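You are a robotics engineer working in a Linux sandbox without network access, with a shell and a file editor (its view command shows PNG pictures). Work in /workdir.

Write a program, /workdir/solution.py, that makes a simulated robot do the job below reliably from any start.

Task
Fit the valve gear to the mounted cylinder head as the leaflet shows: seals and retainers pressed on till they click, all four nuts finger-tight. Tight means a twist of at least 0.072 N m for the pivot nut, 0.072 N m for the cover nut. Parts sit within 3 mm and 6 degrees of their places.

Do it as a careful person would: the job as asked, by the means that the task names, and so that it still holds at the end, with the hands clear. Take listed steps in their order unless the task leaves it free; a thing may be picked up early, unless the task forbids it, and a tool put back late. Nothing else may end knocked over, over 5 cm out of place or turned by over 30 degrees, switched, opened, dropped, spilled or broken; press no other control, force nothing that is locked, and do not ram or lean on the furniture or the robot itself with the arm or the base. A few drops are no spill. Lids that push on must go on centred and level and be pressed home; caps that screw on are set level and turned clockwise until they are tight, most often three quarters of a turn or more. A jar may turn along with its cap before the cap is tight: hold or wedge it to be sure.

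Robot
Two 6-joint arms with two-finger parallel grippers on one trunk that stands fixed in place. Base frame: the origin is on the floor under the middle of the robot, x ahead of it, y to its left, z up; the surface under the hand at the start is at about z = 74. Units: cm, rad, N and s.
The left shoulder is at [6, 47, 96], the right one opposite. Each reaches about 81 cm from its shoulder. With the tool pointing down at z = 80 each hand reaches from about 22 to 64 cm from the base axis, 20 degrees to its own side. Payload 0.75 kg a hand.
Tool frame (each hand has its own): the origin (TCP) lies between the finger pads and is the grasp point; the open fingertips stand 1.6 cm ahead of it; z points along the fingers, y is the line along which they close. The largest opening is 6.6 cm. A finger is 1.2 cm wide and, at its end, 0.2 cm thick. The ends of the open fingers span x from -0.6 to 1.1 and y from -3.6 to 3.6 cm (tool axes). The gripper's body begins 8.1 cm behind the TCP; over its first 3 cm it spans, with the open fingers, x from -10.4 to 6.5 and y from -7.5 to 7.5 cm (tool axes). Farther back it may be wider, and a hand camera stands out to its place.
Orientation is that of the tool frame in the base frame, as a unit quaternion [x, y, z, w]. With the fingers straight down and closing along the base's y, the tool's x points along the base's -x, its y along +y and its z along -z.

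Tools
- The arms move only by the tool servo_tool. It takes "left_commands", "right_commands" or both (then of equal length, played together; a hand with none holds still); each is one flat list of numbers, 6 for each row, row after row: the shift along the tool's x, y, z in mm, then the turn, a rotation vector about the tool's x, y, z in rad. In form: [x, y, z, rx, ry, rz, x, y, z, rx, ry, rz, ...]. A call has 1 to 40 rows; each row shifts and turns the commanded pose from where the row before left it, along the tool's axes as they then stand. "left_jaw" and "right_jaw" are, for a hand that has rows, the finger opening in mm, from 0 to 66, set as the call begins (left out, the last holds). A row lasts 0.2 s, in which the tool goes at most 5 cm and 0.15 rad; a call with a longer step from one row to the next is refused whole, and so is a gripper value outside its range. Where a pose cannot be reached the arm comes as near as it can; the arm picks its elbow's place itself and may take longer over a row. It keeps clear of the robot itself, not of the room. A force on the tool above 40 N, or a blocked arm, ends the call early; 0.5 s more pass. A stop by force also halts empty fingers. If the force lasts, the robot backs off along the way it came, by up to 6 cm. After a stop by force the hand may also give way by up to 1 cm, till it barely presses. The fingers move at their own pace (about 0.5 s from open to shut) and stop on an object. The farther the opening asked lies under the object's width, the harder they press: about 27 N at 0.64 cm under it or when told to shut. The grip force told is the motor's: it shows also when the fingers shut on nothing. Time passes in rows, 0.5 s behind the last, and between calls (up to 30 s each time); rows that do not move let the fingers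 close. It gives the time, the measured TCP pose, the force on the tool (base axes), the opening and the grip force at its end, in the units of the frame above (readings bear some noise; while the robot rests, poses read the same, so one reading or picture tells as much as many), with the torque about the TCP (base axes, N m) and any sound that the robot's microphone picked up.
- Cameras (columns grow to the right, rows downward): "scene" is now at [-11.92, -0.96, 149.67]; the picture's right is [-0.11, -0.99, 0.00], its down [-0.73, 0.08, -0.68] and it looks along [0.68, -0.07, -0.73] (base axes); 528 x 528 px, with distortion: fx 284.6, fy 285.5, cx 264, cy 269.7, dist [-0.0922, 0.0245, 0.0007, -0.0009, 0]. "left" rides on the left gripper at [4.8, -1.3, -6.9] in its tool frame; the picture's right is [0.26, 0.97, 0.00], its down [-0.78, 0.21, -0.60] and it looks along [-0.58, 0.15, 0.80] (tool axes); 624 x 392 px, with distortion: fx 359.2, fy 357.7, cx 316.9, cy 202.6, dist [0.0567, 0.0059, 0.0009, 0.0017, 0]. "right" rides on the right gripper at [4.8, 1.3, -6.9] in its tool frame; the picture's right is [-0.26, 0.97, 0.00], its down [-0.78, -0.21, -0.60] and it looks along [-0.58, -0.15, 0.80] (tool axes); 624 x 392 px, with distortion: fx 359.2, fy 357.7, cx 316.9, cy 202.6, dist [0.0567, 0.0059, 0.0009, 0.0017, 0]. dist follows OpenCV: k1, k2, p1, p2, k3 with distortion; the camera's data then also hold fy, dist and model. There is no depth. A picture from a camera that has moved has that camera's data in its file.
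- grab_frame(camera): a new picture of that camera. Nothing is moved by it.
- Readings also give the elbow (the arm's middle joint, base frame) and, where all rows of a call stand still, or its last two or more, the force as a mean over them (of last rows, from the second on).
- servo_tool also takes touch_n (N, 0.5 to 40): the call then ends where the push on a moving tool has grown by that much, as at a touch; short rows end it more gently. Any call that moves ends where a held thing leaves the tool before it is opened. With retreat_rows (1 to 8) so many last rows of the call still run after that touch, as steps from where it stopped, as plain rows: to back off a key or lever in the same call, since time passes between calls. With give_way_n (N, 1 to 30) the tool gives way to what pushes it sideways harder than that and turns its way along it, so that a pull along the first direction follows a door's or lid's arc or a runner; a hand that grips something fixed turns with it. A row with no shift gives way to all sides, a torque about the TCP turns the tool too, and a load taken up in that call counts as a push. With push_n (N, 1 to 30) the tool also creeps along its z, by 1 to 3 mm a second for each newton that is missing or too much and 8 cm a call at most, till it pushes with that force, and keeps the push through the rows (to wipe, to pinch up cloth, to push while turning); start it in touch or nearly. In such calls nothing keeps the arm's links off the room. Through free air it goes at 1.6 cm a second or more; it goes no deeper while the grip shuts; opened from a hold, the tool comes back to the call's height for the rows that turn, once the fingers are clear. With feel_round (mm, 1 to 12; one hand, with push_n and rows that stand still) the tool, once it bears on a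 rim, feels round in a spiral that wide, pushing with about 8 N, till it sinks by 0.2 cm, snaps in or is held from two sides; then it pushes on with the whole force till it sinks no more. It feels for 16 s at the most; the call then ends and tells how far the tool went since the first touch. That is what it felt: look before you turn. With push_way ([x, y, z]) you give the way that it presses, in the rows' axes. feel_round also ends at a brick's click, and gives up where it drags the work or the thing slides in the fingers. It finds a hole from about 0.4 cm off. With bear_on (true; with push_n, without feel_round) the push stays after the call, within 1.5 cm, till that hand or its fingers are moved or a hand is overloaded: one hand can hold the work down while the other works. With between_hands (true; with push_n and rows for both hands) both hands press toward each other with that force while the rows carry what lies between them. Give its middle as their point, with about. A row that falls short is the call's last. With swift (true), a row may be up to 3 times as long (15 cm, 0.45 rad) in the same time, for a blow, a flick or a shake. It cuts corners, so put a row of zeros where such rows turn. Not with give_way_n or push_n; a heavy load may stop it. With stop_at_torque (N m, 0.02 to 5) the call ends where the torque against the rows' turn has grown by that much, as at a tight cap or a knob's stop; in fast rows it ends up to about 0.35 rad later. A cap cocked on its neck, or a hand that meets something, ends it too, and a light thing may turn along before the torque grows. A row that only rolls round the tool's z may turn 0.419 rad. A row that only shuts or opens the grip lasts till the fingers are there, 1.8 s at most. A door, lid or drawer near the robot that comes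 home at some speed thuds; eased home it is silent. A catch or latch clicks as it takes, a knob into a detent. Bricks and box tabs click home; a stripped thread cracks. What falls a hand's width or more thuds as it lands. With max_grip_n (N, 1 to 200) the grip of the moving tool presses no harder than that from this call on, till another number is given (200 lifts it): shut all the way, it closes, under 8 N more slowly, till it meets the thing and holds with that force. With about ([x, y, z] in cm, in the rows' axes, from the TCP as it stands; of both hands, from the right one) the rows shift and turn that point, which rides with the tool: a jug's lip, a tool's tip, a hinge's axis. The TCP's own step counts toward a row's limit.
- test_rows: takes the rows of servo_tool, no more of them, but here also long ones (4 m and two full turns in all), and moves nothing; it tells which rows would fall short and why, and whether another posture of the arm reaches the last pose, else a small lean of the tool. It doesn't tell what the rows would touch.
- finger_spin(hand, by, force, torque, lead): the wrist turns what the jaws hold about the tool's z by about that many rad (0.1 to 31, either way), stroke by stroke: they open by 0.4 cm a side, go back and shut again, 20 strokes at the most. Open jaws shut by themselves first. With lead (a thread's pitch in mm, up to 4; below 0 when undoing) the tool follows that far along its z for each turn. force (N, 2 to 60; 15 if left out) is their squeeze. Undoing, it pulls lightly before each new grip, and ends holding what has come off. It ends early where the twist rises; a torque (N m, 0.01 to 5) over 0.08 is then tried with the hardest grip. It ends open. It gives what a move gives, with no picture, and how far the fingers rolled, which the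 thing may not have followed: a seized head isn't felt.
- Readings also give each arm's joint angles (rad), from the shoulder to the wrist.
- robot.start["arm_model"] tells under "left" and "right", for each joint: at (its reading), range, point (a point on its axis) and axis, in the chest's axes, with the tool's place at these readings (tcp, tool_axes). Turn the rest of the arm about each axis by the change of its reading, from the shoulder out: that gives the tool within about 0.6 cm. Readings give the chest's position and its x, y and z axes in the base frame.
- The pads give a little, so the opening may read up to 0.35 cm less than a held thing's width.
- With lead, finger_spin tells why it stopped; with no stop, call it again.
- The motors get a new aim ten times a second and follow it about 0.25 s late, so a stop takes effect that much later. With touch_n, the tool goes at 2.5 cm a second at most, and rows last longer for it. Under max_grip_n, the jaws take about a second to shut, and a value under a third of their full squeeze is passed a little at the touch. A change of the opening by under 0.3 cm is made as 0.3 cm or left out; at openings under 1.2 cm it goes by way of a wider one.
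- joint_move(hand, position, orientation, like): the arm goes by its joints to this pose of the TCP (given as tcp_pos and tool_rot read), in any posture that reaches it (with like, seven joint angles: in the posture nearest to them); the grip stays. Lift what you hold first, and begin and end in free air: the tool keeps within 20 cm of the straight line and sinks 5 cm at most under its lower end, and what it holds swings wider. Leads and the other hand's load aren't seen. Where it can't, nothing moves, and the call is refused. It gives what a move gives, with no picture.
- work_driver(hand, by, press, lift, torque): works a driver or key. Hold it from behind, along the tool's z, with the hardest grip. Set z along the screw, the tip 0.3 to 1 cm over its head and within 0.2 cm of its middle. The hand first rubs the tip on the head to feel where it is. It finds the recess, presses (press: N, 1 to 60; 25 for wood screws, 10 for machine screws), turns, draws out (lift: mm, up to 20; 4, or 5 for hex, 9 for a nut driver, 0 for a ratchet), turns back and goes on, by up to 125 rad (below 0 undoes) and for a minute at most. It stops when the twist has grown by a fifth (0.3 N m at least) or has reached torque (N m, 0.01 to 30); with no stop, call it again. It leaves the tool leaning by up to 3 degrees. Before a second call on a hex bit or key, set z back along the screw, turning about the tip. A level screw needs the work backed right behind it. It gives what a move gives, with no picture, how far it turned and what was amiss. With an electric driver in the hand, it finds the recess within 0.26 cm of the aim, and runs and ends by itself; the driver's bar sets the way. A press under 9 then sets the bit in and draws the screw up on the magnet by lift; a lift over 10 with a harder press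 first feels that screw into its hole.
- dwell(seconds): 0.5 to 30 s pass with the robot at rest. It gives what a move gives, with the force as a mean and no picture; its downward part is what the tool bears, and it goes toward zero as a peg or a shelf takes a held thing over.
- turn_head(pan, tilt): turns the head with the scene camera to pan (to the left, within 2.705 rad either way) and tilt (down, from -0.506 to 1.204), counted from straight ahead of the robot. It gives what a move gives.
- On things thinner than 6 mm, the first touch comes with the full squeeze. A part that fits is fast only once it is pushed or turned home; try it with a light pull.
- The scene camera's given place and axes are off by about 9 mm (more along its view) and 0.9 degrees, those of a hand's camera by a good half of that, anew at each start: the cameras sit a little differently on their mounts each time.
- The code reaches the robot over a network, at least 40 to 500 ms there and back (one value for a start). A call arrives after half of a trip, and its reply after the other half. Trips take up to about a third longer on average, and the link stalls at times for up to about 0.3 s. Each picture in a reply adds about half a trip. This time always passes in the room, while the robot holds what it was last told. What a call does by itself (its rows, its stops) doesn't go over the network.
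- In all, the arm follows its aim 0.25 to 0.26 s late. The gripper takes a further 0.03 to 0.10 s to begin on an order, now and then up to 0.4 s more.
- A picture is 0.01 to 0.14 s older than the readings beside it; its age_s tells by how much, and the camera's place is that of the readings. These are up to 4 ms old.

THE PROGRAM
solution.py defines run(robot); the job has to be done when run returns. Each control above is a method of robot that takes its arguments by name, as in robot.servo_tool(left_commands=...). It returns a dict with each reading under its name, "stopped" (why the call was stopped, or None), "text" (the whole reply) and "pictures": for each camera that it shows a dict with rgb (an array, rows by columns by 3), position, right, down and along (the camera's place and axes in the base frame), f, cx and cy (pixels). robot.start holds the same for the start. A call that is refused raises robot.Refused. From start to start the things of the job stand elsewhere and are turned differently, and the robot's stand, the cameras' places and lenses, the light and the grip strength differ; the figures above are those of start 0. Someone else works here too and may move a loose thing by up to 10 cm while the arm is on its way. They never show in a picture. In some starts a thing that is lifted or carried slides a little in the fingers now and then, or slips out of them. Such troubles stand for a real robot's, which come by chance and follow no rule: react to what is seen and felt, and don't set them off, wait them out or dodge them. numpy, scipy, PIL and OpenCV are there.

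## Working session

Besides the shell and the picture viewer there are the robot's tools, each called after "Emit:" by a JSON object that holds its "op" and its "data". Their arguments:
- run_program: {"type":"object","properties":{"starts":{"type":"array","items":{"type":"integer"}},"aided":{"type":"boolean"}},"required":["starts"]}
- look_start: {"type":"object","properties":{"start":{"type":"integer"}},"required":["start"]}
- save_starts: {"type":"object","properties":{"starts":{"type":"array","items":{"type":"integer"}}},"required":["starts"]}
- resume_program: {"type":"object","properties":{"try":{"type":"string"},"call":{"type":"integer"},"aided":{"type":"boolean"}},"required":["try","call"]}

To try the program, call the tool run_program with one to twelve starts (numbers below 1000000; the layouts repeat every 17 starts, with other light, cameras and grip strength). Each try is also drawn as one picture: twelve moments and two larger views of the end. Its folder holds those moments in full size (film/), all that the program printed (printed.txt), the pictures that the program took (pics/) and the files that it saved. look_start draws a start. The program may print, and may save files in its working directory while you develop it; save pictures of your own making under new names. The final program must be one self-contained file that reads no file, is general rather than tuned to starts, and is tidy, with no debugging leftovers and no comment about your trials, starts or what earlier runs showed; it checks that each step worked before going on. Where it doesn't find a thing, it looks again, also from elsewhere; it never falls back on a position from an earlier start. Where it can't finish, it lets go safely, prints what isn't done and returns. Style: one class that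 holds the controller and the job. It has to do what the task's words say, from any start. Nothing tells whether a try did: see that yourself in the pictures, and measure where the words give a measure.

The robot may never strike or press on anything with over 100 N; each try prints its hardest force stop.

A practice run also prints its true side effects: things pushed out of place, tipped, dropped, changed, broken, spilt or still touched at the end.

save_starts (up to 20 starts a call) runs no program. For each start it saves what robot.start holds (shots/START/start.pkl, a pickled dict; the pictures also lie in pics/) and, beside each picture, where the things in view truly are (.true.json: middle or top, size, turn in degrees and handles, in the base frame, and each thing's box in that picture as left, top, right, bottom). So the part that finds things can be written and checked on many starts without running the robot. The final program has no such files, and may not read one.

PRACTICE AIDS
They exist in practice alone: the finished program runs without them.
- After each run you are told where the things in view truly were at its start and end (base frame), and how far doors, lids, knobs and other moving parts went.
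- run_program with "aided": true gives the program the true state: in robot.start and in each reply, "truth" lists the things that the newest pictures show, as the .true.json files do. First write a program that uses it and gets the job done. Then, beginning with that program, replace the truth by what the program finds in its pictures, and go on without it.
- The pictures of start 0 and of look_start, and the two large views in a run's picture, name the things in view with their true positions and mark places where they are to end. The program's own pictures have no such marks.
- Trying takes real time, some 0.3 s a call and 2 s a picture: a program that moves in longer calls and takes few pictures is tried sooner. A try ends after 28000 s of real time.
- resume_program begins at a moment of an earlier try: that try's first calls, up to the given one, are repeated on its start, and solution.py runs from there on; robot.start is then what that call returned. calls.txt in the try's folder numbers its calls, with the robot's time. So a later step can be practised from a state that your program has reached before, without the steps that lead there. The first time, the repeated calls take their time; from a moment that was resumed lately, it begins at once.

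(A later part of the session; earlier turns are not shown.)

```bash
cd /workdir && cat src/h_act.py src/j_job.py
```

```text
    # ---------------------------------------------------------------- taking and leaving

    def aim_at(self, arm, point, distance, heading, tilt, over):
        """The tool's pose at which its camera has the point at this distance, just past the fingertips."""
        axes = tool_axes(heading, tilt, over)
        way = axes @ arm.mount[:3, :3] @ unit(np.array([0, 0.12, 1]))
        return pose(point - way * distance - axes @ arm.mount[:3, 3], axes=axes)

    def widest(self, tool, width, thing):
        """The widest useful opening that keeps the fingers off the neighbours."""
        spares = (2.4, 1.8, 1.3)
        return width + next((spare for spare in spares if self.clearance(tool, width + spare, thing) > 0.6), 0.9)

    def locate(self, arm, thing, around=0.0):
        """Sights a thing from close by, a rod with its stand, and also what stands so far around it."""
        view, target = self.look(arm), thing.base or thing
        in_view = sees(view, apply(target.pose, self.clouds[target.name][::7]), self.blockers(view, target)).mean() > 0.25
        least = (0.55 if has_toppled(target) else 0.65) * usual_score(target.name, target.pose)
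        if not self.sight(view, target, least) and in_view:
            self.lose(target, False)
            self.tried = None
            raise Trouble(f"the {thing.name} is no longer where it was")
        if thing.base:
            self.find_lean(view, thing)
        for other in self.things:
            apart = norm((other.pose - thing.pose)[:2, 3]) - other.form.radius
            if other is not target and not other.base and other.name != "leaflet" and apart < around:
                self.sight(view, other, 0.8 * usual_score(other.name, other.pose))

    def find_lean(self, view, rod):
        """Finds how a rod leans within the play of its hole in the stand."""
        upright, block = rod.base.pose @ pose(rod.offset[:3, 3], yaw_of(rod.offset)), [(self.forms["stand"], rod.base.pose)]
        leans = [np.zeros(3)] + [level(angle * DEG) * 2.5 * DEG for angle in range(0, 360, 45)]
        fits = [fit(view, rod.form, upright, [0.05, 0.05, 0.03, 2 * DEG, 2 * DEG, 0.001], block, 5,
                    upright @ pose(axes=turn(lean)), 6) for lean in leans]
        found = max(fits, key=lambda f: (f.score - 0.4) * f.length - 0.5 * f.surprise ** 2)
        if found.score > 0.6 and found.length > 12:
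            rod.offset = pose(rod.offset[:3, 3], axes=(inv(rod.base.pose) @ found.pose)[:3, :3])
            rod.pose = rod.base.pose @ rod.offset
        self.note("   lean", found.score, found.length, lean_of(found.pose) / DEG, self.true_near("rod", rod.pose))

    def pick(self, thing, plan):
        """Closes in on a thing by sight, takes it and lifts it."""
        arm, hold = plan.arm, plan.hold
        grip = inv(thing.pose) @ plan.start @ hold.take

        def grasp(rise=0.0):
            return shifted(thing.pose @ grip, (rise + self.dip_of(thing.pose @ grip, hold.span)) * UP)

        dip = self.dip_of(thing.pose @ grip, hold.span)
        self.travel(arm, self.stand_off(arm, grasp(), thing), max(hold.span + 2, 3.5))
        self.locate(arm, thing, 4 + thing.form.radius)
        askew = norm(step_between(self.tool(arm), grasp())[3:]) > 12 * DEG
        sagged = thing.name == "gasket" and self.dip_of(thing.pose @ grip, hold.span) > dip + 0.08
        if askew or sagged or self.reach_cost(arm, thing, thing.pose, grip, hold.span, 0.06) == math.inf:
            raise Trouble(f"the {thing.name} lies otherwise than it seemed from afar")
        self.slide(arm, grasp(1.3), opening=self.widest(grasp(), hold.span, thing))
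        self.locate(arm, thing)
        self.slide(arm, grasp(0.4), speed=0.6)
        self.settle(arm, grasp(), 0.09, 0.09, tries=7)
        self.shut(arm, SQUEEZE.get(thing.name, 200))
        self.note("gripped", thing.name, arm.opening, arm.squeeze)
        if abs(arm.opening - hold.width) > 0.4:
            self.grip(arm, hold.span + 0.9)
            self.shunned[thing.name] += 1
            if not thing.seat:
                self.lose(thing, True)
            raise Trouble(f"the fingers missed the {thing.name}")
        self.forget(thing)
        tool, tip = self.tool(arm), pose([0, 0, 1.4])
        slip = np.kron(np.eye(2), tool[:3, :3].T) @ step_between(tool @ tip, thing.pose @ grip @ tip) * [1, 0, 1, 0, 1, 0]
        arm.holds = Record(thing=thing, hold=hold, seen=False, place=nudged(tip, slip) @ inv(tip) @ inv(hold.place))
        self.slide(arm, shifted(tool, self.rise_of(thing) * (thing.pose[:3, 2] if thing.base else UP)), speed=0.7, free=False)

    def back_off(self, arm, rise=1.5):
        """Draws the empty hand up and back from where it worked."""
        tool, best = self.tool(arm), (-math.inf, None)
        for up, back in ((rise + 1, 3), (rise + 3, 0), (1, rise + 3), (rise + 1, 1), (0, rise + 2), (1, 1)):
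            goal = shifted(tool, up * UP - back * tool[:3, 2])
            path = self.line(arm, [goal])
            if path is not None:
                room = min(self.clearance(blend(tool, goal, share), arm.opening, limit=0.6) for share in (0.2, 0.4, 0.7, 1))
                best = max(best, (room + 0.01 * (up + back), path), key=lambda row: row[0])
        self.glide(arm, best[1] or [arm.q - [0, 0.06, 0, 0, 0, 0]], 1.2, free=False)

    def let_go(self, arm, spare=0.7):
        held, arm.holds = arm.holds, None
        self.grip(arm, held.hold.width + spare)

    def set_down(self, arm, place):
        """Stands the held thing on the table, a rod in its stand."""
        held = arm.holds
        if held.thing.name == "rod":
            hole = min(self.free_holes(), key=lambda hole: norm((hole.base.pose @ hole.place - place)[:2, 3]))
            return self.put_on(arm, hole, place)

        def goal(rise):
            tool = shifted(place, rise * UP) @ inv(held.place)
            return shifted(tool, self.dip_of(tool, held.hold.width) * UP)

        self.travel(arm, goal(2.0))
        self.look(arm)
        self.slide(arm, goal(0.4), speed=0.6)
        self.slide(arm, goal(-0.1), speed=0.2, free=False)
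        self.let_go(arm, 0.9)
        self.things.append(self.new_thing(held.thing.name, place, 0.5))
        self.back_off(arm)

    def put_aside(self, arm):
        """Leaves the held thing on a free place, as upright as the way it lies in the fingers allows."""
        self.look(arm)
        thing, grip, width = arm.holds.thing, inv(arm.holds.place), arm.holds.hold.width
        rows = [(strain + 0.03 * norm((place - thing.pose)[:2, 3]), place) for turns in self.free_poses(thing)
                for strain, place in self.choices(arm, grip, turns, rise=2.0)[:3]]
        _, place = self.cheapest(sorted(rows, key=lambda row: row[0])[:60],
                                 lambda at: self.reach_cost(arm, thing, at, grip, width, -0.3))
        if place is not None:
            return self.set_down(arm, place)
        _, tool = self.plan_release(arm, thing, grip, width, self.free_places(thing, 8))
        self.travel(arm, None if tool is None else shifted(tool, 2 * UP))
        self.slide(arm, tool, speed=0.4)
        self.let_go(arm, 1.2)
        thing.pose = tool @ inv(grip)
        self.lose(thing, True)
        self.slide(arm, shifted(tool, -2.5 * tool[:3, 2]), speed=0.5, free=False)
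        self.back_off(arm)

    def shove(self, thing, push):
        """Pushes a part a little way over the bench and finds it again."""
        arm, was = push.arm, middle_of(thing)
        if push.rod:
            self.pick(push.rod, push)
        self.travel(arm, shifted(push.place @ push.grip, 3.5 * UP), None if arm.holds else 3.5)
        self.locate(arm, thing, 3)
        grip = pose(0.25 * UP) @ inv(arm.holds.place) if arm.holds else push.grip
        start = shifted(push.place @ grip, (middle_of(thing) - was) * [1, 1, 0])
        self.slide(arm, shifted(start, 1.5 * UP), speed=0.5, opening=None if arm.holds else 0.0, pause=4)
        self.slide(arm, shifted(start, 0.3 * UP), speed=0.3, free=False)
        self.settle(arm, start, 0.12, 0.1, inv(grip)[:3, 3], free=False)
        ran = self.slide(arm, shifted(start, push.shift), speed=0.3, free=False)
        end = shifted(self.tool(arm), -0.6 * unit(push.shift))
        thing.pose = shifted(thing.pose, (end - start)[:3, 3] * [1, 1, 0])
        self.lose(thing, thing.name == "spring" or has_toppled(thing))
        self.slide(arm, end, shifted(end, 3.5 * UP), speed=0.5, free=False)
        if not ran:
            self.shunned[arm.name, "push"] += 1
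            raise Trouble(f"the hand met something while pushing the {thing.name}")
        self.seek(thing.name)

    # ------------------------------------------------------------------------- fitting

    @staticmethod
    def goal(arm, z, aside=(0, 0), yaw=0.0):
        """The tool's pose at which the held part stands over its seat at this height."""
        held = arm.holds
        return held.frame @ shifted(held.seated, [*aside, z - held.seated[2, 3]]) @ pose(yaw=yaw) @ inv(held.place)

    def height(self, arm, pick=max):
        """How high the held part is over its base; of the gasket, one ear is picked."""
        held = arm.holds
        return pick(apply(inv(held.frame) @ self.tool(arm) @ held.place, EARS * (held.thing.name == "gasket"))[:, 2])

    @staticmethod
    def is_rolling(arm, angle):
        """Whether the hand holds the gasket, and that has rolled in the fingers by more than this."""
        return arm.holds.thing.name == "gasket" and lean_of(arm.holds.place @ arm.holds.hold.place) > angle

    def take_aim(self, arm):
        view = self.look(arm)
        if not view.shows_load:
            raise Trouble(f"the {arm.holds.thing.name} does not show between the fingers")
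        arm.holds.frame = self.pose_in(view, arm.holds.base)

    def leave_on(self, spot, offset):
        """Notes that a seat now has a part, which has this pose in its base's frame."""
        self.forget(spot.part)
        spot.part = self.new_thing(spot.name, spot.base.pose @ offset)
        spot.part.seat, spot.part.base, spot.part.offset = spot if spot.base is self.head else None, spot.base, offset
        self.things.append(spot.part)

    def pass_gate(self, arm, spot, gate):
        """Eases the held part past a stud's tip, a step or a hole's rim; tells whether it went."""
        tight, limp, depth = gate != spot.entry, spot.name == "gasket", 0.55 + 2 * spot.sway
        for attempt in range(8):
            aside = level(attempt * 2.4)[:2] * max(0.06, 0.6 * spot.sway) * math.sqrt(max(attempt - 1, 0))
            self.slide(arm, self.goal(arm, gate + 0.4, aside), speed=0.5, free=not tight)
            self.settle(arm, self.goal(arm, gate + 0.3, aside), 0.06, 0.25, arm.holds.place[:3, 3], tries=3 + 3 * limp, free=False)
            self.state(arm, "over %.2f" % gate)
            if spot.sway:
                self.wiggle(arm, self.goal(arm, gate - 0.6, aside), spot.sway, 8)
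            elif (attempt or tight) and not limp:
                self.wiggle(arm, self.goal(arm, gate - 0.25, aside), 0.09, 4)
            else:
                self.slide(arm, self.goal(arm, gate - 0.15, aside), speed=0.15, free=False)
            self.slide(arm, self.goal(arm, gate - depth, aside), speed=0.15, free=False)
            self.take_aim(arm)
            self.state(arm, "past")
            if self.height(arm) < gate - 0.6 * depth:
                return True
            self.slide(arm, shifted(self.tool(arm), (gate + 0.6 - self.height(arm, min)) * UP), speed=0.5, free=False)
            self.take_aim(arm)
            if self.is_rolling(arm, 7 * DEG):
                break
        return False

    def bring_over(self, arm, spot, end):
        """Carries the held part to just above what leads it to its seat."""
        held = arm.holds
        held.base, held.frame, held.seated = spot.base, spot.base.pose, inv(spot.base.pose) @ end
        self.travel(arm, self.goal(arm, spot.entry + 1.3))
        self.take_aim(arm)
        self.slide(arm, self.goal(arm, spot.entry + 0.7), speed=0.6)
        self.take_aim(arm)

    def put_on(self, arm, spot, end):
        """Leads the held part down to its seat, or as near to it as the fingers can go, and lets go."""
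        held = arm.holds
        self.bring_over(arm, spot, end)
        lowest = self.depth_for(spot.base.pose @ held.seated, inv(held.place), held.hold.width - 0.2, spot)[0]
        if lowest > spot.gates[-1]:
            raise Trouble(f"the {spot.name} has shifted too far in the fingers")
        lowest = min(lowest, spot.gates[-1] - 0.55)
        self.sounds.clear()
        for gate in spot.gates:
            if not self.pass_gate(arm, spot, gate):
                raise Trouble(f"the {spot.name} does not go on")
        while self.height(arm) > lowest + 0.25:
            was = self.height(arm)
            self.slide(arm, self.goal(arm, max(was - 1.0, lowest)), speed=0.25, free=False)
            if spot.name == "gasket":
                self.take_aim(arm)
            self.state(arm, "down")
            if was - self.height(arm) < 0.4 * min(was - lowest, 1.0) or self.is_rolling(arm, 12 * DEG):
                break
        self.let_go(arm)
        self.leave_on(spot, held.seated)
        self.back_off(arm, 1.5 if spot.name in PRESSED else 3)
        if spot.name in PRESSED:
            self.press(spot)

    def press(self, spot):
        """Presses a part down with both fingertips, harder and harder, till it clicks."""
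        arm, axes = self.plan_press(spot)
        self.travel(arm, pressing_pose(spot, self.head.pose, axes, spot.entry + 1.2), 2.6)
        head = self.pose_in(self.look(arm), self.head)
        top = pressing_pose(spot, head, axes, spot.place[2, 3])
        self.slide(arm, pressing_pose(spot, head, axes, spot.entry + 0.5), speed=0.6, opening=PRESSED[spot.name][1], pause=4)
        self.slide(arm, shifted(top, 0.7 * UP), speed=0.3, free=False)
        self.settle(arm, shifted(top, 0.5 * UP), 0.07, 0.3, tries=3, free=False)
        self.slide(arm, top, speed=0.2, free=False)
        for force in (6, 12, 18, 24, 30 + 4 * min(spot.efforts, 2)):
            if self.clicked() or not self.slide(arm, top, push=-force * UP):
                break
            self.note("    press", force, step_between(top, self.tool(arm))[:3] * 10, arm.force, arm.opening)
        spot.done, spot.efforts = self.clicked(), spot.efforts + 1
        self.slide(arm, shifted(top, 0.5 * UP), speed=0.3, free=False)
        self.slide(arm, pressing_pose(spot, head, axes, spot.entry + 0.3), speed=0.6, free=False)
        self.back_off(arm, 2)

    def clicked(self):
        return "snap" in self.sounds or "click" in self.sounds

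    # ---------------------------------------------------------------------------- nuts

    def start_nut(self, arm, spot, end):
        """Sets the held nut on its stud and turns it till the thread holds it against a light pull."""
        held = arm.holds
        self.bring_over(arm, spot, end)
        for attempt in range(8):
            aside = level(attempt * 2.4)[:2] * 0.06 * math.sqrt(max(attempt - 1, 0))
            self.slide(arm, self.goal(arm, spot.entry + 0.4, aside), speed=0.5)
            self.settle(arm, self.goal(arm, spot.entry + 0.3, aside), 0.05, 0.25, held.place[:3, 3], tries=4, free=False)
            self.wiggle(arm, self.goal(arm, spot.leave - 0.2, aside), 0.07 if attempt else 0.03, 3)
            self.state(arm, "on")
            self.slide(arm, *(self.goal(arm, spot.leave - 0.25, aside, -angle * DEG) for angle in range(10, 61, 10)),
                       speed=2.5, free=False)
            self.state(arm, "turned")
            self.slide(arm, self.goal(arm, spot.leave + 0.6, aside, -60 * DEG), speed=0.15, free=False)
            self.take_aim(arm)
            self.state(arm, "pulled")
            if self.height(arm) < spot.leave + 0.27:
                self.slide(arm, self.goal(arm, spot.leave, aside, -60 * DEG), speed=0.3, free=False)
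                self.let_go(arm, 0.9)
                self.leave_on(spot, shifted(held.seated, (spot.leave - spot.place[2, 3]) * UP) @ pose(yaw=-60 * DEG))
                self.back_off(arm, 1.0)
                return
            self.slide(arm, *(self.goal(arm, spot.entry + 0.8, yaw=-angle * DEG) for angle in range(60, -1, -10)), speed=3)
            self.take_aim(arm)
        raise Trouble(f"the {spot.name} does not take the thread")

    def tighten(self, spot):
        """Turns a started nut stroke by stroke, till it stands still and its corners force a firm grip apart."""
        nut, (*_, flats, width, _) = spot.part, grips_of(spot.name)[0]
        plan = self.plan_strokes(spot, width)
        arm, head, z, trim, misses = plan.arm, self.head.pose, nut.offset[2, 3], 0.0, 0
        self.note("STROKES", arm.name, np.degrees([plan.tilt, plan.first, plan.last]), plan.over)

        def at(heading, rise=0.0):
            return shifted(stroke_pose(spot, head, z, heading, plan.tilt, plan.over), (trim + rise) * UP)

        def swing_to(heading):
            now = plan.first + wrap(yaw_of(self.tool(arm) @ inv(at(plan.first))) + 1) - 1
            headings = np.linspace(now, heading, int(abs(heading - now) / (8 * DEG)) + 2)[1:]
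            self.slide(arm, *map(at, headings), speed=4, free=False)
            return arm.opening

        first, doubtful = plan.first - (plan.first - yaw_of(nut.pose) - flats + 5 * DEG) % (60 * DEG) + 5 * DEG, False
        self.travel(arm, at(first, 1.8), width + 1.1)
        head = self.pose_in(self.look(arm), self.head)
        self.slide(arm, at(first, 0.3), speed=0.5)
        for stroke in range(70):
            self.settle(arm, at(first), 0.12, 0.17, turned=3 * DEG, tries=4, free=False)
            stops = [first - angle * DEG for angle in ((2, 15, 30, 45) if doubtful else (25,))]
            stops = [heading for heading in stops if heading > plan.last] + [plan.last]
            self.grip(arm, 0, 5, max_grip_n=24 if doubtful else 16)
            if arm.opening > width + 0.12:
                self.grip(arm, 0, 2)
            sunk = apply(at(first), [0, 0, 1.6])[2] - apply(self.tool(arm), [0, 0, 1.6])[2] > 0.3
            widths = [math.inf] if sunk or arm.opening > width + 0.22 else [*map(swing_to, stops)]
            self.grip(arm, width + 1.0, 2)
            self.stroked(stroke, widths, width, doubtful, z, trim, arm)
            if min(widths) < width - 0.3 or max(widths) > width + 0.28:
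                trim, misses = trim + (0.1 if min(widths) > width - 0.3 else -0.1), misses + 1
                if abs(trim) > 0.45 or misses > 12:
                    raise Trouble(f"the fingers keep missing the {spot.name}")
            elif doubtful and np.max(widths - np.minimum.accumulate(widths)) > 0.07:
                spot.efforts += 1
                break
            else:
                doubtful = max(widths) > width + 0.03
                z = max(z - PITCH * (first - plan.last) / (2 * math.pi), spot.place[2, 3])
            first = plan.first
            swing_to(first)
        self.leave_on(spot, shifted(nut.offset, (z - nut.offset[2, 3]) * UP))
        self.slide(arm, at(plan.last, 1.2), speed=0.6, free=False)
        self.back_off(arm, 1)

    # ------------------------------------------------------------------------- checking

    def side_views(self, thing):
        """Rows of (free arm, tool pose) from which a thing's height shows, the best first."""
        point, rows = middle_of(thing), []
        point[2] = apply(thing.pose, thing.form.corners)[:, 2].max() - 0.5
        for arm, swerve, tilt, distance in itertools.product(self.arms, np.arange(-1.2, 1.3, 0.4), (5, 20), (16, 21)):
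            heading = bearing(point - arm.links.shoulder) + swerve
            tool = self.aim_at(arm, point, distance + thing.form.radius, heading, tilt * DEG, 0)
            if not arm.holds and self.strain(arm, tool) < 3 and self.clearance(tool, 6.6) >= 1.5:
                view = Record(**{**vars(arm.view), "pose": tool @ arm.mount, "held": [(fingers_form(6.6), inv(arm.mount))]})
                edge = outline(view, thing.form, thing.pose, self.blockers(view, thing))
                turning = np.abs(self.joints_for(arm, tool) - arm.q).max()
                rows.append((edge.weights @ np.abs(edge.jacobian[:, 2]) * (0.3 if arm.parked else 1 - 0.1 * turning), arm, tool))
        chosen = []
        for _, arm, tool in sorted(rows, key=lambda row: -row[0]):
            if all(norm(step_between(tool, other)[3:]) > 0.7 for _, other in chosen):
                chosen.append((arm, tool))
        return chosen

    @staticmethod
    def perches(spot):
        """The poses, from its seat, in which a part may have come to rest."""
        rises = np.arange(0, spot.entry + 0.3 - spot.place[2, 3], 0.3)
        poses = [pose(rise * UP, yaw) for rise in rises for yaw in (np.arange(4) * 15 * DEG if "nut" in spot.name else (0,))]
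        if spot.name == "gasket":
            for tilt, side, yaw in itertools.product(np.arange(-32, 33, 8) * DEG, (5.7, -5.7), (-8 * DEG, 0, 8 * DEG)):
                poses.append(pose([0, side, 4.6 * abs(math.sin(tilt))], axes=about_z(yaw) @ about_y(tilt)) @ pose([0, -side, 0]))
            for tilt, x, z in itertools.product(np.arange(-30, 31, 10) * DEG, (-3, -1.5, 0, 1.5, 3), (2, 3.3, 4.6)):
                poses.append(pose([x, 0, z], axes=about_y(tilt)))
        return poses

    def inspect(self, spot):
        """Looks at a seat from the side; its part's pose in the head's frame and how sure that is."""
        thing, best = spot.part, Record(sure=0.0)
        seated = pose(spot.place[:3, 3], yaw_of(thing.offset))
        spread = [0.1, 0.1, 0.15, 0.05, 0.05, 0.1 if PERIOD[spot.name] else 0.001]
        for count, (arm, tool) in enumerate(self.side_views(thing)[:3]):
            self.travel(arm, tool, 6.6)
            view = self.look(arm)
            head, others = self.pose_in(view, self.head), self.blockers(view, thing)
            self.read_colours(view)
            fits = [fit(view, thing.form, head @ seated @ perch, spread, others, reach=4, tries=8) for perch in self.perches(spot)]
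            for found in fits:
                found.offset = inv(head) @ found.pose
                found.sure = found.score * self.tinted(view, spot.name, found.pose, others)
                found.sure += 0.05 * self.is_seated(spot, found.offset)
            self.inspected(view, spot, head, fits, max(fits, key=lambda f: f.sure))
            best = max(fits + [best], key=lambda f: f.sure)
            if best.sure > SEEN and (self.is_seated(spot, best.offset) or count or "nut" in spot.name):
                break
        return best

    def tinted(self, view, name, place, others):
        """Up to 1, how well the pixels in which a part should show have its tint."""
        if name not in LOOKS or LOOKS[name][0] == "steel":
            return 1.0
        points = apply(place, self.clouds[name][::3])
        u, v = np.round(project(view, points[sees(view, points, [(self.forms[name], place), *others])])).astype(int).T
        return min(0.4 + swell(view.tints[LOOKS[name][0]], 1)[v, u].sum() / (len(u) + 1) / LOOKS[name][1], 1.0)

    @staticmethod
    def is_seated(spot, offset):
        miss = step_between(spot.place, offset)
        turned = abs(wrap(yaw_of(offset), spot.period)) if spot.period else 0
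        return bool(norm(miss[:2]) < 0.25 and abs(miss[2]) < 0.3 and lean_of(offset) < 5.5 * DEG and turned < 4.5 * DEG)

    # -------------------------------------------------------------------------- the work

    def carry(self, thing, spot, plan):
        self.show_plan(plan, thing)
        self.tried = (plan.arm.name, plan.hold.kind)
        self.pick(thing, plan)
        if plan.end is None:
            self.put_aside(plan.arm)
        elif not plan.final:
            self.set_down(plan.arm, plan.end)
        elif "nut" in spot.name:
            self.start_nut(plan.arm, spot, plan.end)
        else:
            self.put_on(plan.arm, spot, plan.end)

    def free_up(self, thing, spot):
        """Pushes a part over the bench till a hand can take it; tells whether there was a way to."""
        name, pushes = thing.name, 0
        while pushes < 8 and not self.within_reach(thing, spot, thing.pose):
            push = self.plan_shove(thing, spot)
            if push is None:
                break
            self.note("SHOVE", name, thing.pose[:2, 3], push.shift, push.arm.name, "rod" if push.load else "fingers", 180 - lean_of(push.grip) / DEG, push.grip[2, 0] > 0)
            self.shove(thing, push)
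            thing, pushes = min(self.loose(name), key=lambda other: norm(middle_of(other) - middle_of(thing))), pushes + 1
        for arm in self.arms:
            if arm.holds:
                self.put_aside(arm)
        return pushes > 0

    def look_ahead(self):
        """While a rod is still free to push with, brings the small parts for the later steps within reach."""
        self.tried = "look ahead"
        for name in ("rocker", "pivot nut", "cover nut") * (self.shunned[self.tried] < 3):
            for thing in self.loose(name):
                if thing in self.things:
                    self.free_up(thing, [spot for spot in self.seats if spot.name == name][-1])

    def fetch(self, spot):
        """Takes a part from the bench a step on toward its seat."""
        self.seek(spot.name)
        if spot.name == "rod":
            self.look_ahead()
        things = sorted(self.loose(spot.name), key=lambda thing: -thing.sure)[:self.needed()[spot.name]]
        for thing in sorted(things, key=lambda thing: -thing.pose[1, 3] * spot.place[1, 3]):
            plan = self.plan_carry(thing, spot)
            if plan:
                return self.carry(thing, spot, plan)
        if not any(self.free_up(thing, spot) for thing in things):
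            raise Trouble(f"no hand can take the {spot.name}")

    def check(self, spot):
        """Inspects the part on a seat, and does what is still needed to get it home."""
        found = self.inspect(spot)
        if found.sure < SEEN:
            self.lose(spot.part, True)
            self.look_for_lost()
            if found.sure < 0.35 or not self.wanted()[spot.name]:
                raise Trouble(f"the {spot.name} is not on its seat")
        self.leave_on(spot, found.offset)
        if self.is_seated(spot, found.offset) and spot.efforts >= ("nut" in spot.name) + 2 * (spot.name in PRESSED):
            spot.done = True
        elif "nut" in spot.name:
            self.tighten(spot)
        elif spot.name in PRESSED:
            self.press(spot)
        else:
            spot.part.base, spot.part.spread = None, np.array([0.3, 0.3, 0.3, 0.06, 0.06, spot.part.spread[5]])
            plan = self.plan_carry(spot.part, spot)
            if plan is None:
                raise Trouble(f"the {spot.name} is caught where no hand can take it")
            self.carry(spot.part, spot, plan)

    def recover(self, spot):
        """After a setback, frees the hands: what is still held goes back on the bench."""
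        for arm in (arm for arm in self.arms if not arm.parked):
            held = arm.holds
            self.call("dwell", seconds=1.0)
            if held:
                offset = inv(self.head.pose) @ self.tool(arm) @ held.place
                over_seat = norm((offset - spot.place)[:2, 3]) < 1.2
                if arm.opening > 0.4 * held.hold.width:
                    rise = (spot.entry + 1.3 if over_seat else 3.4) - offset[2, 3]
                    self.slide(arm, shifted(self.tool(arm), max(rise, 0.1) * UP), speed=0.5, free=False)
                    self.put_aside(arm)
                    continue
                arm.holds, held.thing.pose = None, self.head.pose @ offset
                self.lose(held.thing, True)
                if over_seat:
                    self.leave_on(spot, pose(spot.place[:3, 3], yaw_of(offset)))
            elif arm.squeeze > 3 and arm.opening > 0.2:
                self.grip(arm, arm.opening + 0.9)
            if self.clearance(self.tool(arm), arm.opening) < 1.5 or self.tool(arm)[2, 3] < TABLE + 5:
                self.back_off(arm)

    def install(self, spot):
        """Gets a part home on its seat, meeting whatever goes wrong on the way."""
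        self.shunned.clear()
        upset = False
        for _ in range(24):
            try:
                self.tried = None
                (self.recover if upset else self.check if spot.part else self.fetch)(spot)
                upset = False
            except SETBACKS as trouble:
                print(f"{trouble}; trying again")
                self.note("TROUBLE", trouble)
                self.shunned[self.tried] += 1
                upset = True
            if spot.done and not upset:
                return
        raise Trouble(f"the {spot.name} could not be fitted")

    def work(self):
        self.get_ready()
        try:
            self.survey()
        except SETBACKS as trouble:
            print(f"{trouble}; going on with what has been found")
        for spot in self.seats:
            self.install(spot)

    def withdraw(self):
        """Leaves what is still held on the bench, takes the hands away and tells what is not done."""
        undone = [spot for spot in self.seats if not spot.done]
        for _ in range(3):
            try:
                if undone and self.head:
                    self.recover(undone[0])
                for arm in self.arms:
                    self.park(arm)
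                break
            except SETBACKS as trouble:
                print(trouble)
        for arm in self.arms:
            if arm.holds:
                self.let_go(arm)
        print("not done: " + ", ".join(spot.name for spot in undone) if undone else "the valve gear is fitted")


def run(robot):
    job = ValveGearJob(robot)
    try:
        job.work()
    except SETBACKS as trouble:
        print(trouble)
    job.withdraw()
```

```bash
cd /workdir && cat src/g_plan.py
```

```text
    # ----------------------------------------------------------------------- planning

    def clearance(self, tool, opening, skip=None, load=None, limit=1.5):
        """How far the hand, and a (shape, pose in the hand) that it carries, keep from the things, table and trunk."""
        gap = min(limit, apply(tool, self.shell)[:, 2].min() - TABLE - 0.6, trunk_gap(tool, opening))
        hand = fingers_form(round(min(opening, 6.6), 1), True)
        for form, place in [(hand, tool)] + ([(load[0], tool @ load[1])] if load else []):
            back, middle = inv(place), apply(place, form.centre)
            low = apply(place, form.corners)[:, 2].min()
            for thing in self.things:
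                if thing is not skip and norm(middle_of(thing) - middle) < form.radius + thing.form.radius + limit:
                    cloud = self.clouds[thing.name]
                    cloud = cloud[cloud @ thing.pose[2, :3] > low - thing.pose[2, 3] - limit - 1]
                    gap = gap_to(form, apply(back @ thing.pose, cloud), gap)
        return gap

    def room(self, arm, tool, opening, limit=1.5):
        """The clearance of a hand with what it now holds."""
        held = arm.holds
        if not held:
            return self.clearance(tool, opening, limit=limit)
        low = apply(tool @ held.place, held.thing.form.corners)[:, 2].min() - TABLE
        return min(self.clearance(tool, arm.opening, held.thing, (held.thing.form, held.place), limit), low + 0.5)

    def strain(self, arm, *tools):
        """How ill a pose, and those that follow it in one motion, suit the arm; infinite out of reach."""
        worst, last = 0.0, None
        for tool in tools:
            q = self.joints_for(arm, tool)
            if (q is None or q[2] < 0.42 or q[4] < 0.2 or abs(q[5]) > 2.98
                    or (last is not None and np.abs(q - last).max() > 1.6)
                    or (tool[0, 3] < 36 and trunk_gap(forward(arm.links, q), 3) < -0.3)):
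                return math.inf
            cost = (3 * (max(0.8 - q[2], 0) / 0.4) ** 2 + max(0.55 - q[4], 0) * 3 + max(abs(q[5]) - 2.8, 0) * 5
                    + 0.3 * abs(q[3]))
            worst, last = max(worst, cost if last is None else 0.6 * cost), q
        return worst

    @staticmethod
    def holds_of(name):
        """All the ways to hold a part: the tool's pose in its frame, and the pose, maybe askew, in which it is taken."""
        holds, tilts = [], np.arange(0, 76 if name == "rod" else 51, 5) * DEG
        for (x, y, z, heading, width, cost), tilt, over in itertools.product(grips_of(name), tilts, (0, 1)):
            z = z if name == "gasket" else max(z, 0.56 * math.sin(tilt) + (0.2 if name == "cover nut" else 0.1))
            slant = abs(tilt - 30 * DEG) if over else tilt + 30 * DEG
            for skew in np.array([0, -15, 15, -30, 30] if x and PERIOD[name] > math.pi else [0]) * DEG:
                holds.append(Record(place=hand_pose([x, y, z], heading, tilt, over), width=width,
                                    take=hand_pose([x, y, z], heading + skew, tilt, over),
                                    kind=(x, y, heading, over, round(tilt / (20 * DEG))),
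                                    span=width / math.cos(skew) + 2.2 * abs(math.tan(skew)), slant=(slant / (30 * DEG)) ** 2,
                                    cost=cost + tilt + 4 * max(tilt - 35 * DEG, 0) + 7 * abs(skew)))
        return holds

    @staticmethod
    def turns_of(place, period):
        """The poses in which a thing of this symmetry looks as it does at the place."""
        step = period or 10 * DEG
        return [place @ pose(yaw=step * k) for k in range(round(2 * math.pi / step))]

    @staticmethod
    def dip_of(tool, opening):
        """By how much a pose has to be raised to keep the fingertips off the table."""
        return max(TABLE + 0.04 - apply(tool, fingers_form(round(opening, 1)).corners)[:, 2].min(), 0.0)

    @staticmethod
    def rise_of(thing):
        """How far a thing has to be lifted to come free."""
        if thing.seat:
            return max(TABLE + thing.seat.entry + 1.0 - thing.pose[2, 3], 1.8)
        return 4.0 if thing.base else 1.8

    def stand_off(self, arm, tool, skip):
        """A pose behind and above a grasp from which the camera sees the thing, or None."""
        for back, up in ((5, 2), (4, 4), (6, 0.5), (2, 6), (3, 1.5), (1.5, 3.5)):
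            place = shifted(tool, up * UP - back * tool[:3, 2])
            _, down, along = apply(inv(place @ arm.mount), apply(tool, [0, 0, 1.6]))
            if abs(down) < 0.44 * along and self.strain(arm, tool, place) < math.inf and all(
                    self.clearance(blend(shifted(tool, 1.2 * UP), place, share), 2.5 + share, skip) > 0.4 for share in (1, 0.5)):
                return place
        return None

    def reach_cost(self, arm, thing, place, grip, width, least=0.14):
        """The cost of taking or leaving a thing at this place, with the tool at the pose grip in its frame."""
        dip = self.dip_of(place @ grip, width)
        tool, things, gap = shifted(place @ grip, dip * UP), self.things, 1.5
        for up in (0, 1.2):
            gap = self.clearance(shifted(tool, up * UP), width + 0.9, thing, limit=gap)
            if gap < least or dip > 0.4:
                return math.inf
        self.things = [Record(**{**vars(thing), "pose": place})]
        own = self.clearance(tool, width + 0.7, limit=0.3)
        self.things = things
        if own < least - 0.02 or self.stand_off(arm, tool, thing) is None:
            return math.inf
        return 1.5 * max(1.2 - gap, 0) ** 2 + 3 * (0.3 - own) + 12 * dip

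    def depth_for(self, place, grip, width, spot, thing=None):
        """How low the hand can take a part toward its seat, and the hand's least clearance on the way."""
        lowest, least, z, step = math.inf, 0.6, spot.entry + 1, 0.6
        while step > 0.1 and lowest > spot.leave:
            gap = self.clearance(shifted(place, (z - spot.place[2, 3]) * UP) @ grip, width + 0.4, thing, limit=0.6)
            if gap >= 0.14:
                lowest, least = z, min(least, gap)
            elif lowest == math.inf:
                break
            else:
                step /= 2
            z = max(lowest - step, spot.leave)
        return lowest, least

    def seat_cost(self, hold, place, spot, thing):
        lowest, least = self.depth_for(place, hold.place, hold.width, spot, thing)
        if lowest > max(min(spot.entry - 1.2, spot.gates[-1] - 0.4), spot.leave + 0.01):
            return math.inf
        for angle in (20, 40, 60) if "nut" in spot.name else ():
            turned = place @ pose(UP * (spot.leave - spot.place[2, 3]), -angle * DEG) @ hold.place
            least = min(least, self.clearance(turned, hold.width + 0.8, thing, limit=0.6))
        return 0.6 * (lowest - spot.leave) + 2 * (0.6 - least) if least >= 0.14 else math.inf

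    def choices(self, arm, grip, places, moves=(), rise=0.0):
        """Rows of (strain, pose), best first, for the places that the arm reaches, also after moves or a rise."""
        tools = np.array([move @ grip for move in (np.eye(4), *moves)])
        rows = [(self.strain(arm, *(place @ tools), *[shifted(place @ grip, rise * UP)] * bool(rise)), place) for place in places]
        return sorted([row for row in rows if row[0] < math.inf], key=lambda row: row[0])

    @staticmethod
    def cheapest(rows, extra):
        """The row of (cost, choice) that is best once a further, slowly reckoned cost is added."""
        best = (math.inf, None)
        for cost, choice in rows:
            if cost >= best[0] - 0.05:
                break
            best = min(best, (cost + extra(choice), choice), key=lambda row: row[0])
        return best

    @staticmethod
    def ranked(ways, rough, exact, count):
        """The best rows of (exact cost, way); a way's rough cost is no higher and quick to reckon."""
        rows = []
        for way in sorted(ways, key=rough):
            if rough(way) == math.inf or (len(rows) >= count and rough(way) > rows[count - 1][0]):
                break
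            rows = sorted(rows + [(exact(way), way)], key=lambda row: row[0])
        return [row for row in rows[:count] if row[0] < math.inf]

    def ways_for(self, thing):
        """For each arm and hold, the poses of the thing in which the arm reaches it."""
        starts = self.turns_of(thing.pose, PERIOD[thing.name])
        if has_toppled(thing):
            starts += [start @ pose(2 * thing.form.centre, axes=turn([math.pi, 0, 0])) for start in starts]
        ways = [Record(arm=arm, hold=hold, take=None, taking=self.choices(arm, hold.take, starts, rise=self.rise_of(thing)))
                for arm in self.arms for hold in self.holds_of(thing.name)]
        for way in ways:
            way.hold.cost += 1.5 * self.shunned[way.arm.name, way.hold.kind]
            way.rough_take = way.taking[0][0] + way.hold.cost if way.taking else math.inf
        return ways

    def take_cost(self, thing, way):
        way.take = way.take or self.cheapest(way.taking,
                                             lambda at: self.reach_cost(way.arm, thing, at, way.hold.take, way.hold.span))
        return way.take[0] + way.hold.cost

    def takers(self, thing, ways, count):
        return self.ranked(ways, lambda way: way.rough_take, lambda way: self.take_cost(thing, way), count)

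    def blindness(self, arm, name, hold):
        """A cost for a hold in which the camera sees a part badly: the rod's foot, the gasket's ears, the others' bores."""
        if name not in ("gasket", "rod"):
            return hold.slant * (0.1 if name in ("cover", "pivot nut", "cover nut") else 0.6)
        view = Record(**{**vars(arm.view), "pose": hold.place @ arm.mount, "held": [(fingers_form(0.6), inv(arm.mount))]})
        if name == "rod":
            return 0.5 * max(4 - sees(view, np.outer(np.arange(8), UP), margin=0.05).sum(), 0)
        points = self.forms["gasket"].points[::6]
        beside = np.abs(apply(inv(hold.place), points[sees(view, points, margin=0.2)])[:, 1])
        return 2.0 * (not sees(view, EARS, margin=0.2).any()) + 4.0 * (np.sum(beside > 3) < 4)

    def plan_carry(self, thing, spot):
        """How to take a thing on toward its seat: straight there, or first to a better place or stance."""
        if has_toppled(thing) and thing.name != "rod":
            return self.plan_righting(thing)
        ends, ways = self.turns_of(self.head.pose @ spot.place, spot.period), self.ways_for(thing)
        if not self.takers(thing, ways, 1):
            return None
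        turns = [pose(UP, -angle * DEG) for angle in (30, 60) if "nut" in thing.name]
        for way in ways:
            way.fit, way.fitting = None, self.choices(way.arm, way.hold.place, ends, turns, spot.entry + 1.3 - spot.place[2, 3])
            way.blind = self.blindness(way.arm, thing.name, way.hold)
            way.rough_fit = way.fitting[0][0] + way.blind if way.fitting else math.inf

        def fit_cost(way):
            way.fit = way.fit or self.cheapest(way.fitting, lambda at: self.seat_cost(way.hold, at, spot, thing))
            return way.fit[0] + way.blind

        plan = None
        for cost, way in self.ranked(ways, lambda w: w.rough_take + w.rough_fit,
                                     lambda w: self.take_cost(thing, w) + fit_cost(w), 1):
            plan = Record(cost=cost, arm=way.arm, hold=way.hold, start=way.take[1], end=way.fit[1], final=True)
        if plan and (plan.cost < 4.5 or thing.name == "gasket"):
            return plan
        sides = [[way for way in ways if way.arm is arm] for arm in self.arms]
        takers = [row for side in sides for row in self.takers(thing, side, 10)]
        fitters = [row for side in sides * bool(takers)
                   for row in self.ranked(side, lambda w: w.rough_fit + w.hold.cost, lambda w: fit_cost(w) + w.hold.cost, 7)]
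        return self.plan_stop(thing, takers, fitters, plan) if fitters else plan

    def plan_stop(self, thing, takers, fitters, plan):
        """Improves on a plan, if it can, by setting the thing down where a better hold can take it over."""
        rows = []
        for turns in self.free_poses(thing):
            legs = [sorted([(cost + strain, (way, at)) for cost, way in ways
                            for strain, at in self.choices(way.arm, way.hold.place, turns)[:3]], key=lambda leg: leg[0])
                    for ways in (takers, fitters)]
            if all(legs):
                rows.append((legs[0][0][0] + legs[1][0][0] + 2.5, legs))
        for rough, legs in sorted(rows, key=lambda row: row[0])[:80]:
            if plan and rough > plan.cost - 0.3:
                break
            best = [self.cheapest(side[:6], lambda leg: self.reach_cost(leg[0].arm, thing, leg[1], leg[0].hold.place,
                                                                        leg[0].hold.width)) for side in legs]
            cost = best[0][0] + best[1][0] + 2.5
            if cost < (plan.cost if plan else math.inf):
                way, end = best[0][1]
                plan = Record(cost=cost, arm=way.arm, hold=way.hold, start=way.take[1], end=end, final=False)
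        return plan

    def footprints(self, thing):
        """Points on the bench that other things stand on or over."""
        points = np.vstack([apply(other.pose, self.clouds[other.name][::5]) for other in self.things if other is not thing])
        return points * [1, 1, 0] + (TABLE + 0.1) * UP

    def free_places(self, thing, count):
        """The roomiest places of the bench for a thing, not far from the middle of the arms' reach."""
        taken, rows, chosen = self.footprints(thing), [], []
        radius = np.linalg.norm(thing.form.corners[:, :2], axis=1).max()
        for x, y in itertools.product(np.arange(radius - 23, 10, 1.5), np.arange(radius - 38, 38 - radius, 2)):
            place = apply(self.head.pose, [x, y, 0]) * [1, 1, 0] + TABLE * UP
            room = np.linalg.norm(taken - place, axis=1).min() - 0.75 * radius
            if room > 0.8 and max(-x, abs(y) - 5) > 9 + 0.7 * radius:
                rows.append((min(room, 4.0) - 0.08 * abs(place[1]) - 0.1 * abs(place[0] - 37), place))
        for _, place in sorted(rows, key=lambda row: -row[0]):
            if len(chosen) < count and all(norm(place - other) > 4 for other in chosen):
                chosen.append(place)
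        return chosen

    def free_holes(self):
        """The stand's empty holes, as seats."""
        return [seat("rod", stand, 0, y, 0.4, [3.4], 0.6, 0.12) for stand in self.things if stand.name == "stand"
                for y in (2, -2) if not any(rod.base is stand and rod.offset[1, 3] * y > 0 for rod in self.things)]

    def free_poses(self, thing):
        """Ways to leave a thing for a while, each as the poses in which it looks the same."""
        yaws = np.arange(0, PERIOD[thing.name] or 1e-3, 15 * DEG)
        if thing.name == "rod":
            poses = [hole.base.pose @ hole.place for hole in self.free_holes()]
        elif thing.name == "gasket":
            poses = [sticks.pose @ pose(0.8 * UP, yaw) for sticks in self.things if sticks.name == "sticks" for yaw in yaws]
        else:
            taken = self.footprints(thing)
            poses = [pose(place, yaw) for place in self.free_places(thing, 11) for yaw in yaws]
            poses = [place for place in poses if gap_to(thing.form, apply(inv(place), taken), 1.0) > 0.8]
        return [self.turns_of(place, PERIOD[thing.name] or 20 * DEG) for place in poses]

    def plan_righting(self, thing):
        """How to pinch a toppled part so that the hand can then turn it upright, or nearly."""
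        rows, places = [], self.free_places(thing, 5)
        for arm, (point, line, width), side, tilt, over in itertools.product(
                self.arms, pinches_of(thing.name), (1, -1), np.array([10, 20, 30, 35, 40, 45]) * DEG, (0, 1)):
            across = thing.pose[:3, :3] @ line
            axes = tool_axes(bearing(across) + side * math.pi / 2, tilt, over)
            tool = pose(apply(thing.pose, point) - 1.1 * axes[:, 2], axes=axes)
            tool = shifted(tool, self.dip_of(tool, width) * UP)
            grip, kind = inv(thing.pose) @ tool, (round(yaw_of(tool @ pose(axes=about_y(math.pi)))), over)
            left = max(self.slant_in_hand(thing, grip)[0] - 55 * DEG, 0)
            if abs(across[2]) < 0.25:
                cost = self.strain(arm, tool, shifted(tool, 1.8 * UP)) + tilt + 1.5 * self.shunned[arm.name, kind]
                hold = Record(place=grip, take=grip, width=width, span=width, kind=kind)
                rows.append((cost + (left / (30 * DEG)) ** 2, Record(arm=arm, hold=hold, start=thing.pose, end=None,
                                                                     final=False, left=left)))

        def further(plan):
            cost = self.reach_cost(plan.arm, thing, thing.pose, plan.hold.place, plan.hold.width)
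            if cost < math.inf:
                cost += self.plan_release(plan.arm, thing, plan.hold.place, plan.hold.width, places)[0]
            return cost - (plan.left / (30 * DEG)) ** 2

        cost, plan = self.cheapest(sorted(rows, key=lambda row: row[0]), further)
        return plan and Record(**vars(plan), cost=cost)

    @staticmethod
    def slant_in_hand(thing, grip):
        """By what angle, and about which of the tool's axes, a held part leans when the fingers point down."""
        top = grip[2, :3] * (-np.sign(grip[2, 2]) if thing.name in TWO_ENDED else 1)
        return math.acos(np.clip(-top[2], -1, 1)), unit(np.cross(-UP, top))

    def plan_release(self, arm, thing, grip, width, places):
        """The cost and the tool's pose for letting a part go low over the bench, as upright as the hand can hold it."""
        (slant, axis), rows = self.slant_in_hand(thing, grip), []
        for tilt in np.unique(np.minimum(np.arange(30, 66, 5) * DEG, slant)):
            tool = pose(axes=tool_axes(0, 0, 0) @ turn(-axis * tilt))
            part = apply(tool @ inv(grip), thing.form.corners)
            low = min(part[:, 2].min(), apply(tool, fingers_form(round(width + 1.2, 1)).corners)[:, 2].min(),
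                      apply(tool, self.shell)[:, 2].min() - 1.0) - 0.15
            tool, fall = shifted(tool, [*-part.mean(0)[:2], -low]), part[:, 2].min() - low
            for place, yaw in itertools.product(places * bool(fall < 1.3), np.arange(0, 360, 20) * DEG):
                at = pose(place, yaw) @ tool
                cost = self.strain(arm, at, shifted(at, -2.5 * at[:3, 2]), shifted(at, 2 * UP))
                cost += 0.3 * max(self.head.pose[0, 3] - 13 - place[0], 0)
                rows.append((cost + ((slant - tilt) / (30 * DEG)) ** 2 + 0.5 * fall, at))

        def crowding(at):
            gap = self.clearance(at, width + 1.2, thing, (thing.form, inv(grip)), 0.5)
            return 0.0 if gap >= 0.5 else math.inf

        return self.cheapest(sorted(rows, key=lambda row: row[0]), crowding)

    def within_reach(self, thing, spot, place):
        """Whether, when its turn comes, a hand can take a part from this place, and from a little beside it too."""
        things, earlier = self.things, self.seats[:self.seats.index(spot)]
        gone = {other.name for other in earlier} - {spot.name}
        self.things = [other for other in things if other is not thing and (other.seat or other.name not in gone)]
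        self.things += [self.new_thing(other.name, self.head.pose @ other.place) for other in earlier if not other.part]
        fine = all(self.plan_carry(self.new_thing(thing.name, shifted(place, 0.5 * way)), spot)
                   for way in (level(bearing((self.head.pose - place)[:2, 3])), level(0)))
        self.things = things
        return fine

    def pushers(self):
        """What can push a part: shut fingers, a rod in the hand, or one that is first taken from the stand."""
        out, foot = [], pose(0.25 * UP)
        for arm in self.arms:
            if arm.holds:
                load = (arm.holds.thing.form, arm.holds.place)
                out.append(Record(arm=arm, grip=foot @ inv(arm.holds.place), load=load, rod=None, cost=0.0))
            else:
                out += [Record(arm=arm, grip=hand_pose((0.2 + 0.56 * math.sin(tilt)) * UP, 0, tilt, over), load=None,
                               rod=None, cost=tilt + 0.5 * (1 - over))
                        for tilt in np.arange(0, 51, 10) * DEG for over in (0, 1)]
        for rod in [rod for rod in self.loose("rod") if rod.base and not any(arm.holds for arm in self.arms)]:
            out += [Record(arm=way.arm, grip=foot @ way.hold.place, load=(rod.form, inv(way.hold.place)), rod=rod,
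                           cost=cost + 2 + 0.5 * self.blindness(way.arm, "rod", way.hold), hold=way.hold, start=way.take[1])
                    for cost, way in self.takers(rod, self.ways_for(rod), 44)]
        return out

    def plan_push(self, thing, pushers, way, length):
        """The cost and the means for pushing a part so far along this way."""
        middle = middle_of(thing) * [1, 1, 0] + TABLE * UP
        points = apply(thing.pose, self.clouds[thing.name]) - middle
        behind = 1.4 - (points @ way)[np.abs(points @ np.cross(way, UP)) < 0.6].min()
        shift, rows = (length + 1.0) * way, []
        for pusher, place in itertools.product(pushers, self.turns_of(pose(middle - behind * way), 15 * DEG)):
            tool = place @ pusher.grip
            cost = self.strain(pusher.arm, tool, shifted(tool, shift), shifted(tool, 3.5 * UP))
            rows.append((pusher.cost + cost, Record(**vars(pusher), place=place, shift=shift)))

        def crowding(push):
            gap = 1.0
            for share, up in ((0, 0), (1, 0), (0.5, 0), (0, 2)):
                tool = shifted(push.place @ push.grip, share * shift + up * UP)
                gap = self.clearance(tool, 0.6 if push.load else 0, thing if share else push.rod, push.load, gap)
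                if gap < 0.3:
                    return math.inf
            return (5 + 20 * self.shunned[push.arm.name, "push"]) * (1 - gap) ** 2

        return self.cheapest(sorted(rows, key=lambda row: row[0]), crowding)

    def plan_shove(self, thing, spot):
        """The next push on the shortest free way to a place where a hand can take the part, or None."""
        others = np.vstack([apply(other.pose, self.clouds[other.name]) for other in self.things if other is not thing])
        pushers, ways = self.pushers(), [level(yaw_of(self.head.pose) + k * math.pi / 8) for k in range(16)]

        def gap(shift):
            return gap_to(thing.form, apply(inv(shifted(thing.pose, shift)), others), 0.6)

        least, front, best = gap(0 * UP) - 0.1, self.head.pose[0, 3] - 23 + thing.form.radius, (math.inf, None)
        for distance in np.arange(1.5, 16, 1.5):
            ways = [way for way in ways if gap(distance * way) > least and middle_of(thing)[0] + distance * way[0] > front]
            for way in ways:
                if 1.5 * distance + 1 < best[0] and self.within_reach(thing, spot, shifted(thing.pose, distance * way)):
                    cost, push = self.plan_push(thing, pushers, way, min(distance + 0.5, 3.5))
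                    self.note("  shove option", distance, round(bearing(way) / DEG), cost)
                    best = min(best, (cost + 1.5 * distance, push), key=lambda row: row[0])
                    ways = [other for other in ways if other is not way]
        return best[1]

    def plan_press(self, spot):
        """The arm and the tool's axes for pressing a part home; a way that was tried before counts as worse."""
        rows = []
        for arm, heading, tilt, over in itertools.product(self.arms, np.arange(0, 360, 15), np.arange(0, 41, 5), (0, 1)):
            axes = tool_axes(heading * DEG, tilt * DEG, over)
            tools = [pressing_pose(spot, self.head.pose, axes, z) for z in (spot.place[2, 3], spot.entry + 1.2)]
            turning = norm(step_between(self.tool(arm), tools[0])[3:])
            cost = self.strain(arm, *tools) + 2 * tilt * DEG + 0.2 * turning + 0.5 * arm.parked
            rows.append((cost + 0.6 * self.shunned[arm.name, heading // 60], (arm, heading, tools[0])))

        def crowding(choice):
            room = self.clearance(choice[2], PRESSED[spot.name][1] + 0.6, spot.part, limit=0.4)
            return 6 * (0.4 - room) if room > 0.1 else math.inf

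        _, choice = self.cheapest(sorted(rows, key=lambda row: row[0]), crowding)
        if choice is None:
            raise Trouble(f"no hand can press the {spot.name}")
        self.shunned[choice[0].name, choice[1] // 60] += 1
        self.note("PRESS", choice[0].name, choice[1], 180 - lean_of(choice[2]) / DEG)
        return choice[0], choice[2][:3, :3]

    def plan_strokes(self, spot, width):
        """The arm, the hand's tilt and the range of headings for turning a nut on its stud."""
        best = (math.inf, None)
        for arm, tilt, over in itertools.product(self.arms, np.arange(0, 51, 5) * DEG, (0, 1)):
            headings = bearing(self.head.pose[:3, 3] - arm.links.shoulder) + np.arange(120, -121, -10) * DEG
            tools = [stroke_pose(spot, self.head.pose, spot.place[2, 3], heading, tilt, over) for heading in headings]
            costs = np.array([max(self.strain(arm, shifted(tool, up * UP)) for up in (0, 1)) for tool in tools])
            if np.sum(costs < math.inf) < 7 or tilt + costs.min() > best[0]:
                continue
            for k in np.flatnonzero(costs < math.inf):
                room = self.clearance(tools[k], width + 0.9, spot.part, limit=0.5)
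                costs[k] += 8 * (0.5 - room) if room > 0 else math.inf
            for steps, extra in ((12, 0.0), (6, 1.0)):
                for k in range(len(headings) - steps):
                    cost = costs[k:k + steps + 1].max() + extra + tilt + 0.5 * over
                    if cost < best[0] and self.line(arm, tools[k:k + steps + 1], tools[k]):
                        best = (cost, Record(arm=arm, tilt=tilt, over=over, first=headings[k], last=headings[k + steps]))
        if best[1] is None:
            raise Trouble(f"no hand can turn the {spot.name}")
        return best[1]

    def travel(self, arm, goal, opening=None):
        """Takes the hand to a pose through free air, over whatever stands between."""
        for other in self.arms:
            if other is not arm and not other.parked:
                self.park(other)
        end = None if goal is None else self.joints_near(arm, goal)
        if end is None:
            raise Trouble("a pose is out of reach")
        self.swing(arm, end, opening)

    def swing(self, arm, end, opening=None):
        held, width = arm.holds, max(arm.opening, opening or 0)

        def gap(q):
            return min(self.room(arm, self.tool(arm, q), width, 2.0), trunk_gap(forward(arm.links, q), width) + 0.5)

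        def raised(q, height):
            tool = self.tool(arm, q)
            rise = max(height - tool[2, 3], 0) / norm((tool[:3, 3] - arm.links.shoulder)[:2])
            return q - [0, min(rise, 0.5), 0, 0, -0.5 * min(rise, 0.5, arm.links.limits[4, 1] - 0.1 - q[4]), 0]

        far = norm(self.tool(arm, end)[:3, 3] - self.tool(arm)[:3, 3]) > 8 or np.abs(end - arm.q).max() > 0.5
        hang = held.thing.form.radius if held else 0
        needs, best = (gap(arm.q), gap(end)), (-math.inf, None)
        for height in TABLE + np.array([9 + hang if far else 0, 13, 17, 21, 25, 30, 35]):
            path = [arm.q, raised(arm.q, height), raised(end, height), end]
            counts = [int(np.abs(b - a).max() / 0.03) + 1 for a, b in zip(path, path[1:])]
            samples = np.vstack([np.linspace(a, b, n + 1)[1:] for a, b, n in zip(path, path[1:], counts)])
            worst = math.inf
            for q in samples[np.random.default_rng(0).permutation(len(samples))]:
                need = min(1.5, *(0.7 * have + 12 * np.abs(q - at).max() for have, at in zip(needs, (arm.q, end))))
                worst = min(worst, gap(q) - need)
                if worst < min(best[0], 0):
                    break
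            best = max(best, (worst, samples), key=lambda row: row[0])
            if worst >= 0:
                break
        if not arm.synced and needs[0] > 1.9:
            self.sync(arm)
        self.glide(arm, best[1], 4.0 if far else 2.0, opening=opening)

    def park(self, arm):
        self.swing(arm, self.joints_for(arm, pose([27, 44 * arm.side, 108], axes=tool_axes(0, 0, 0))))
        arm.parked = True
```

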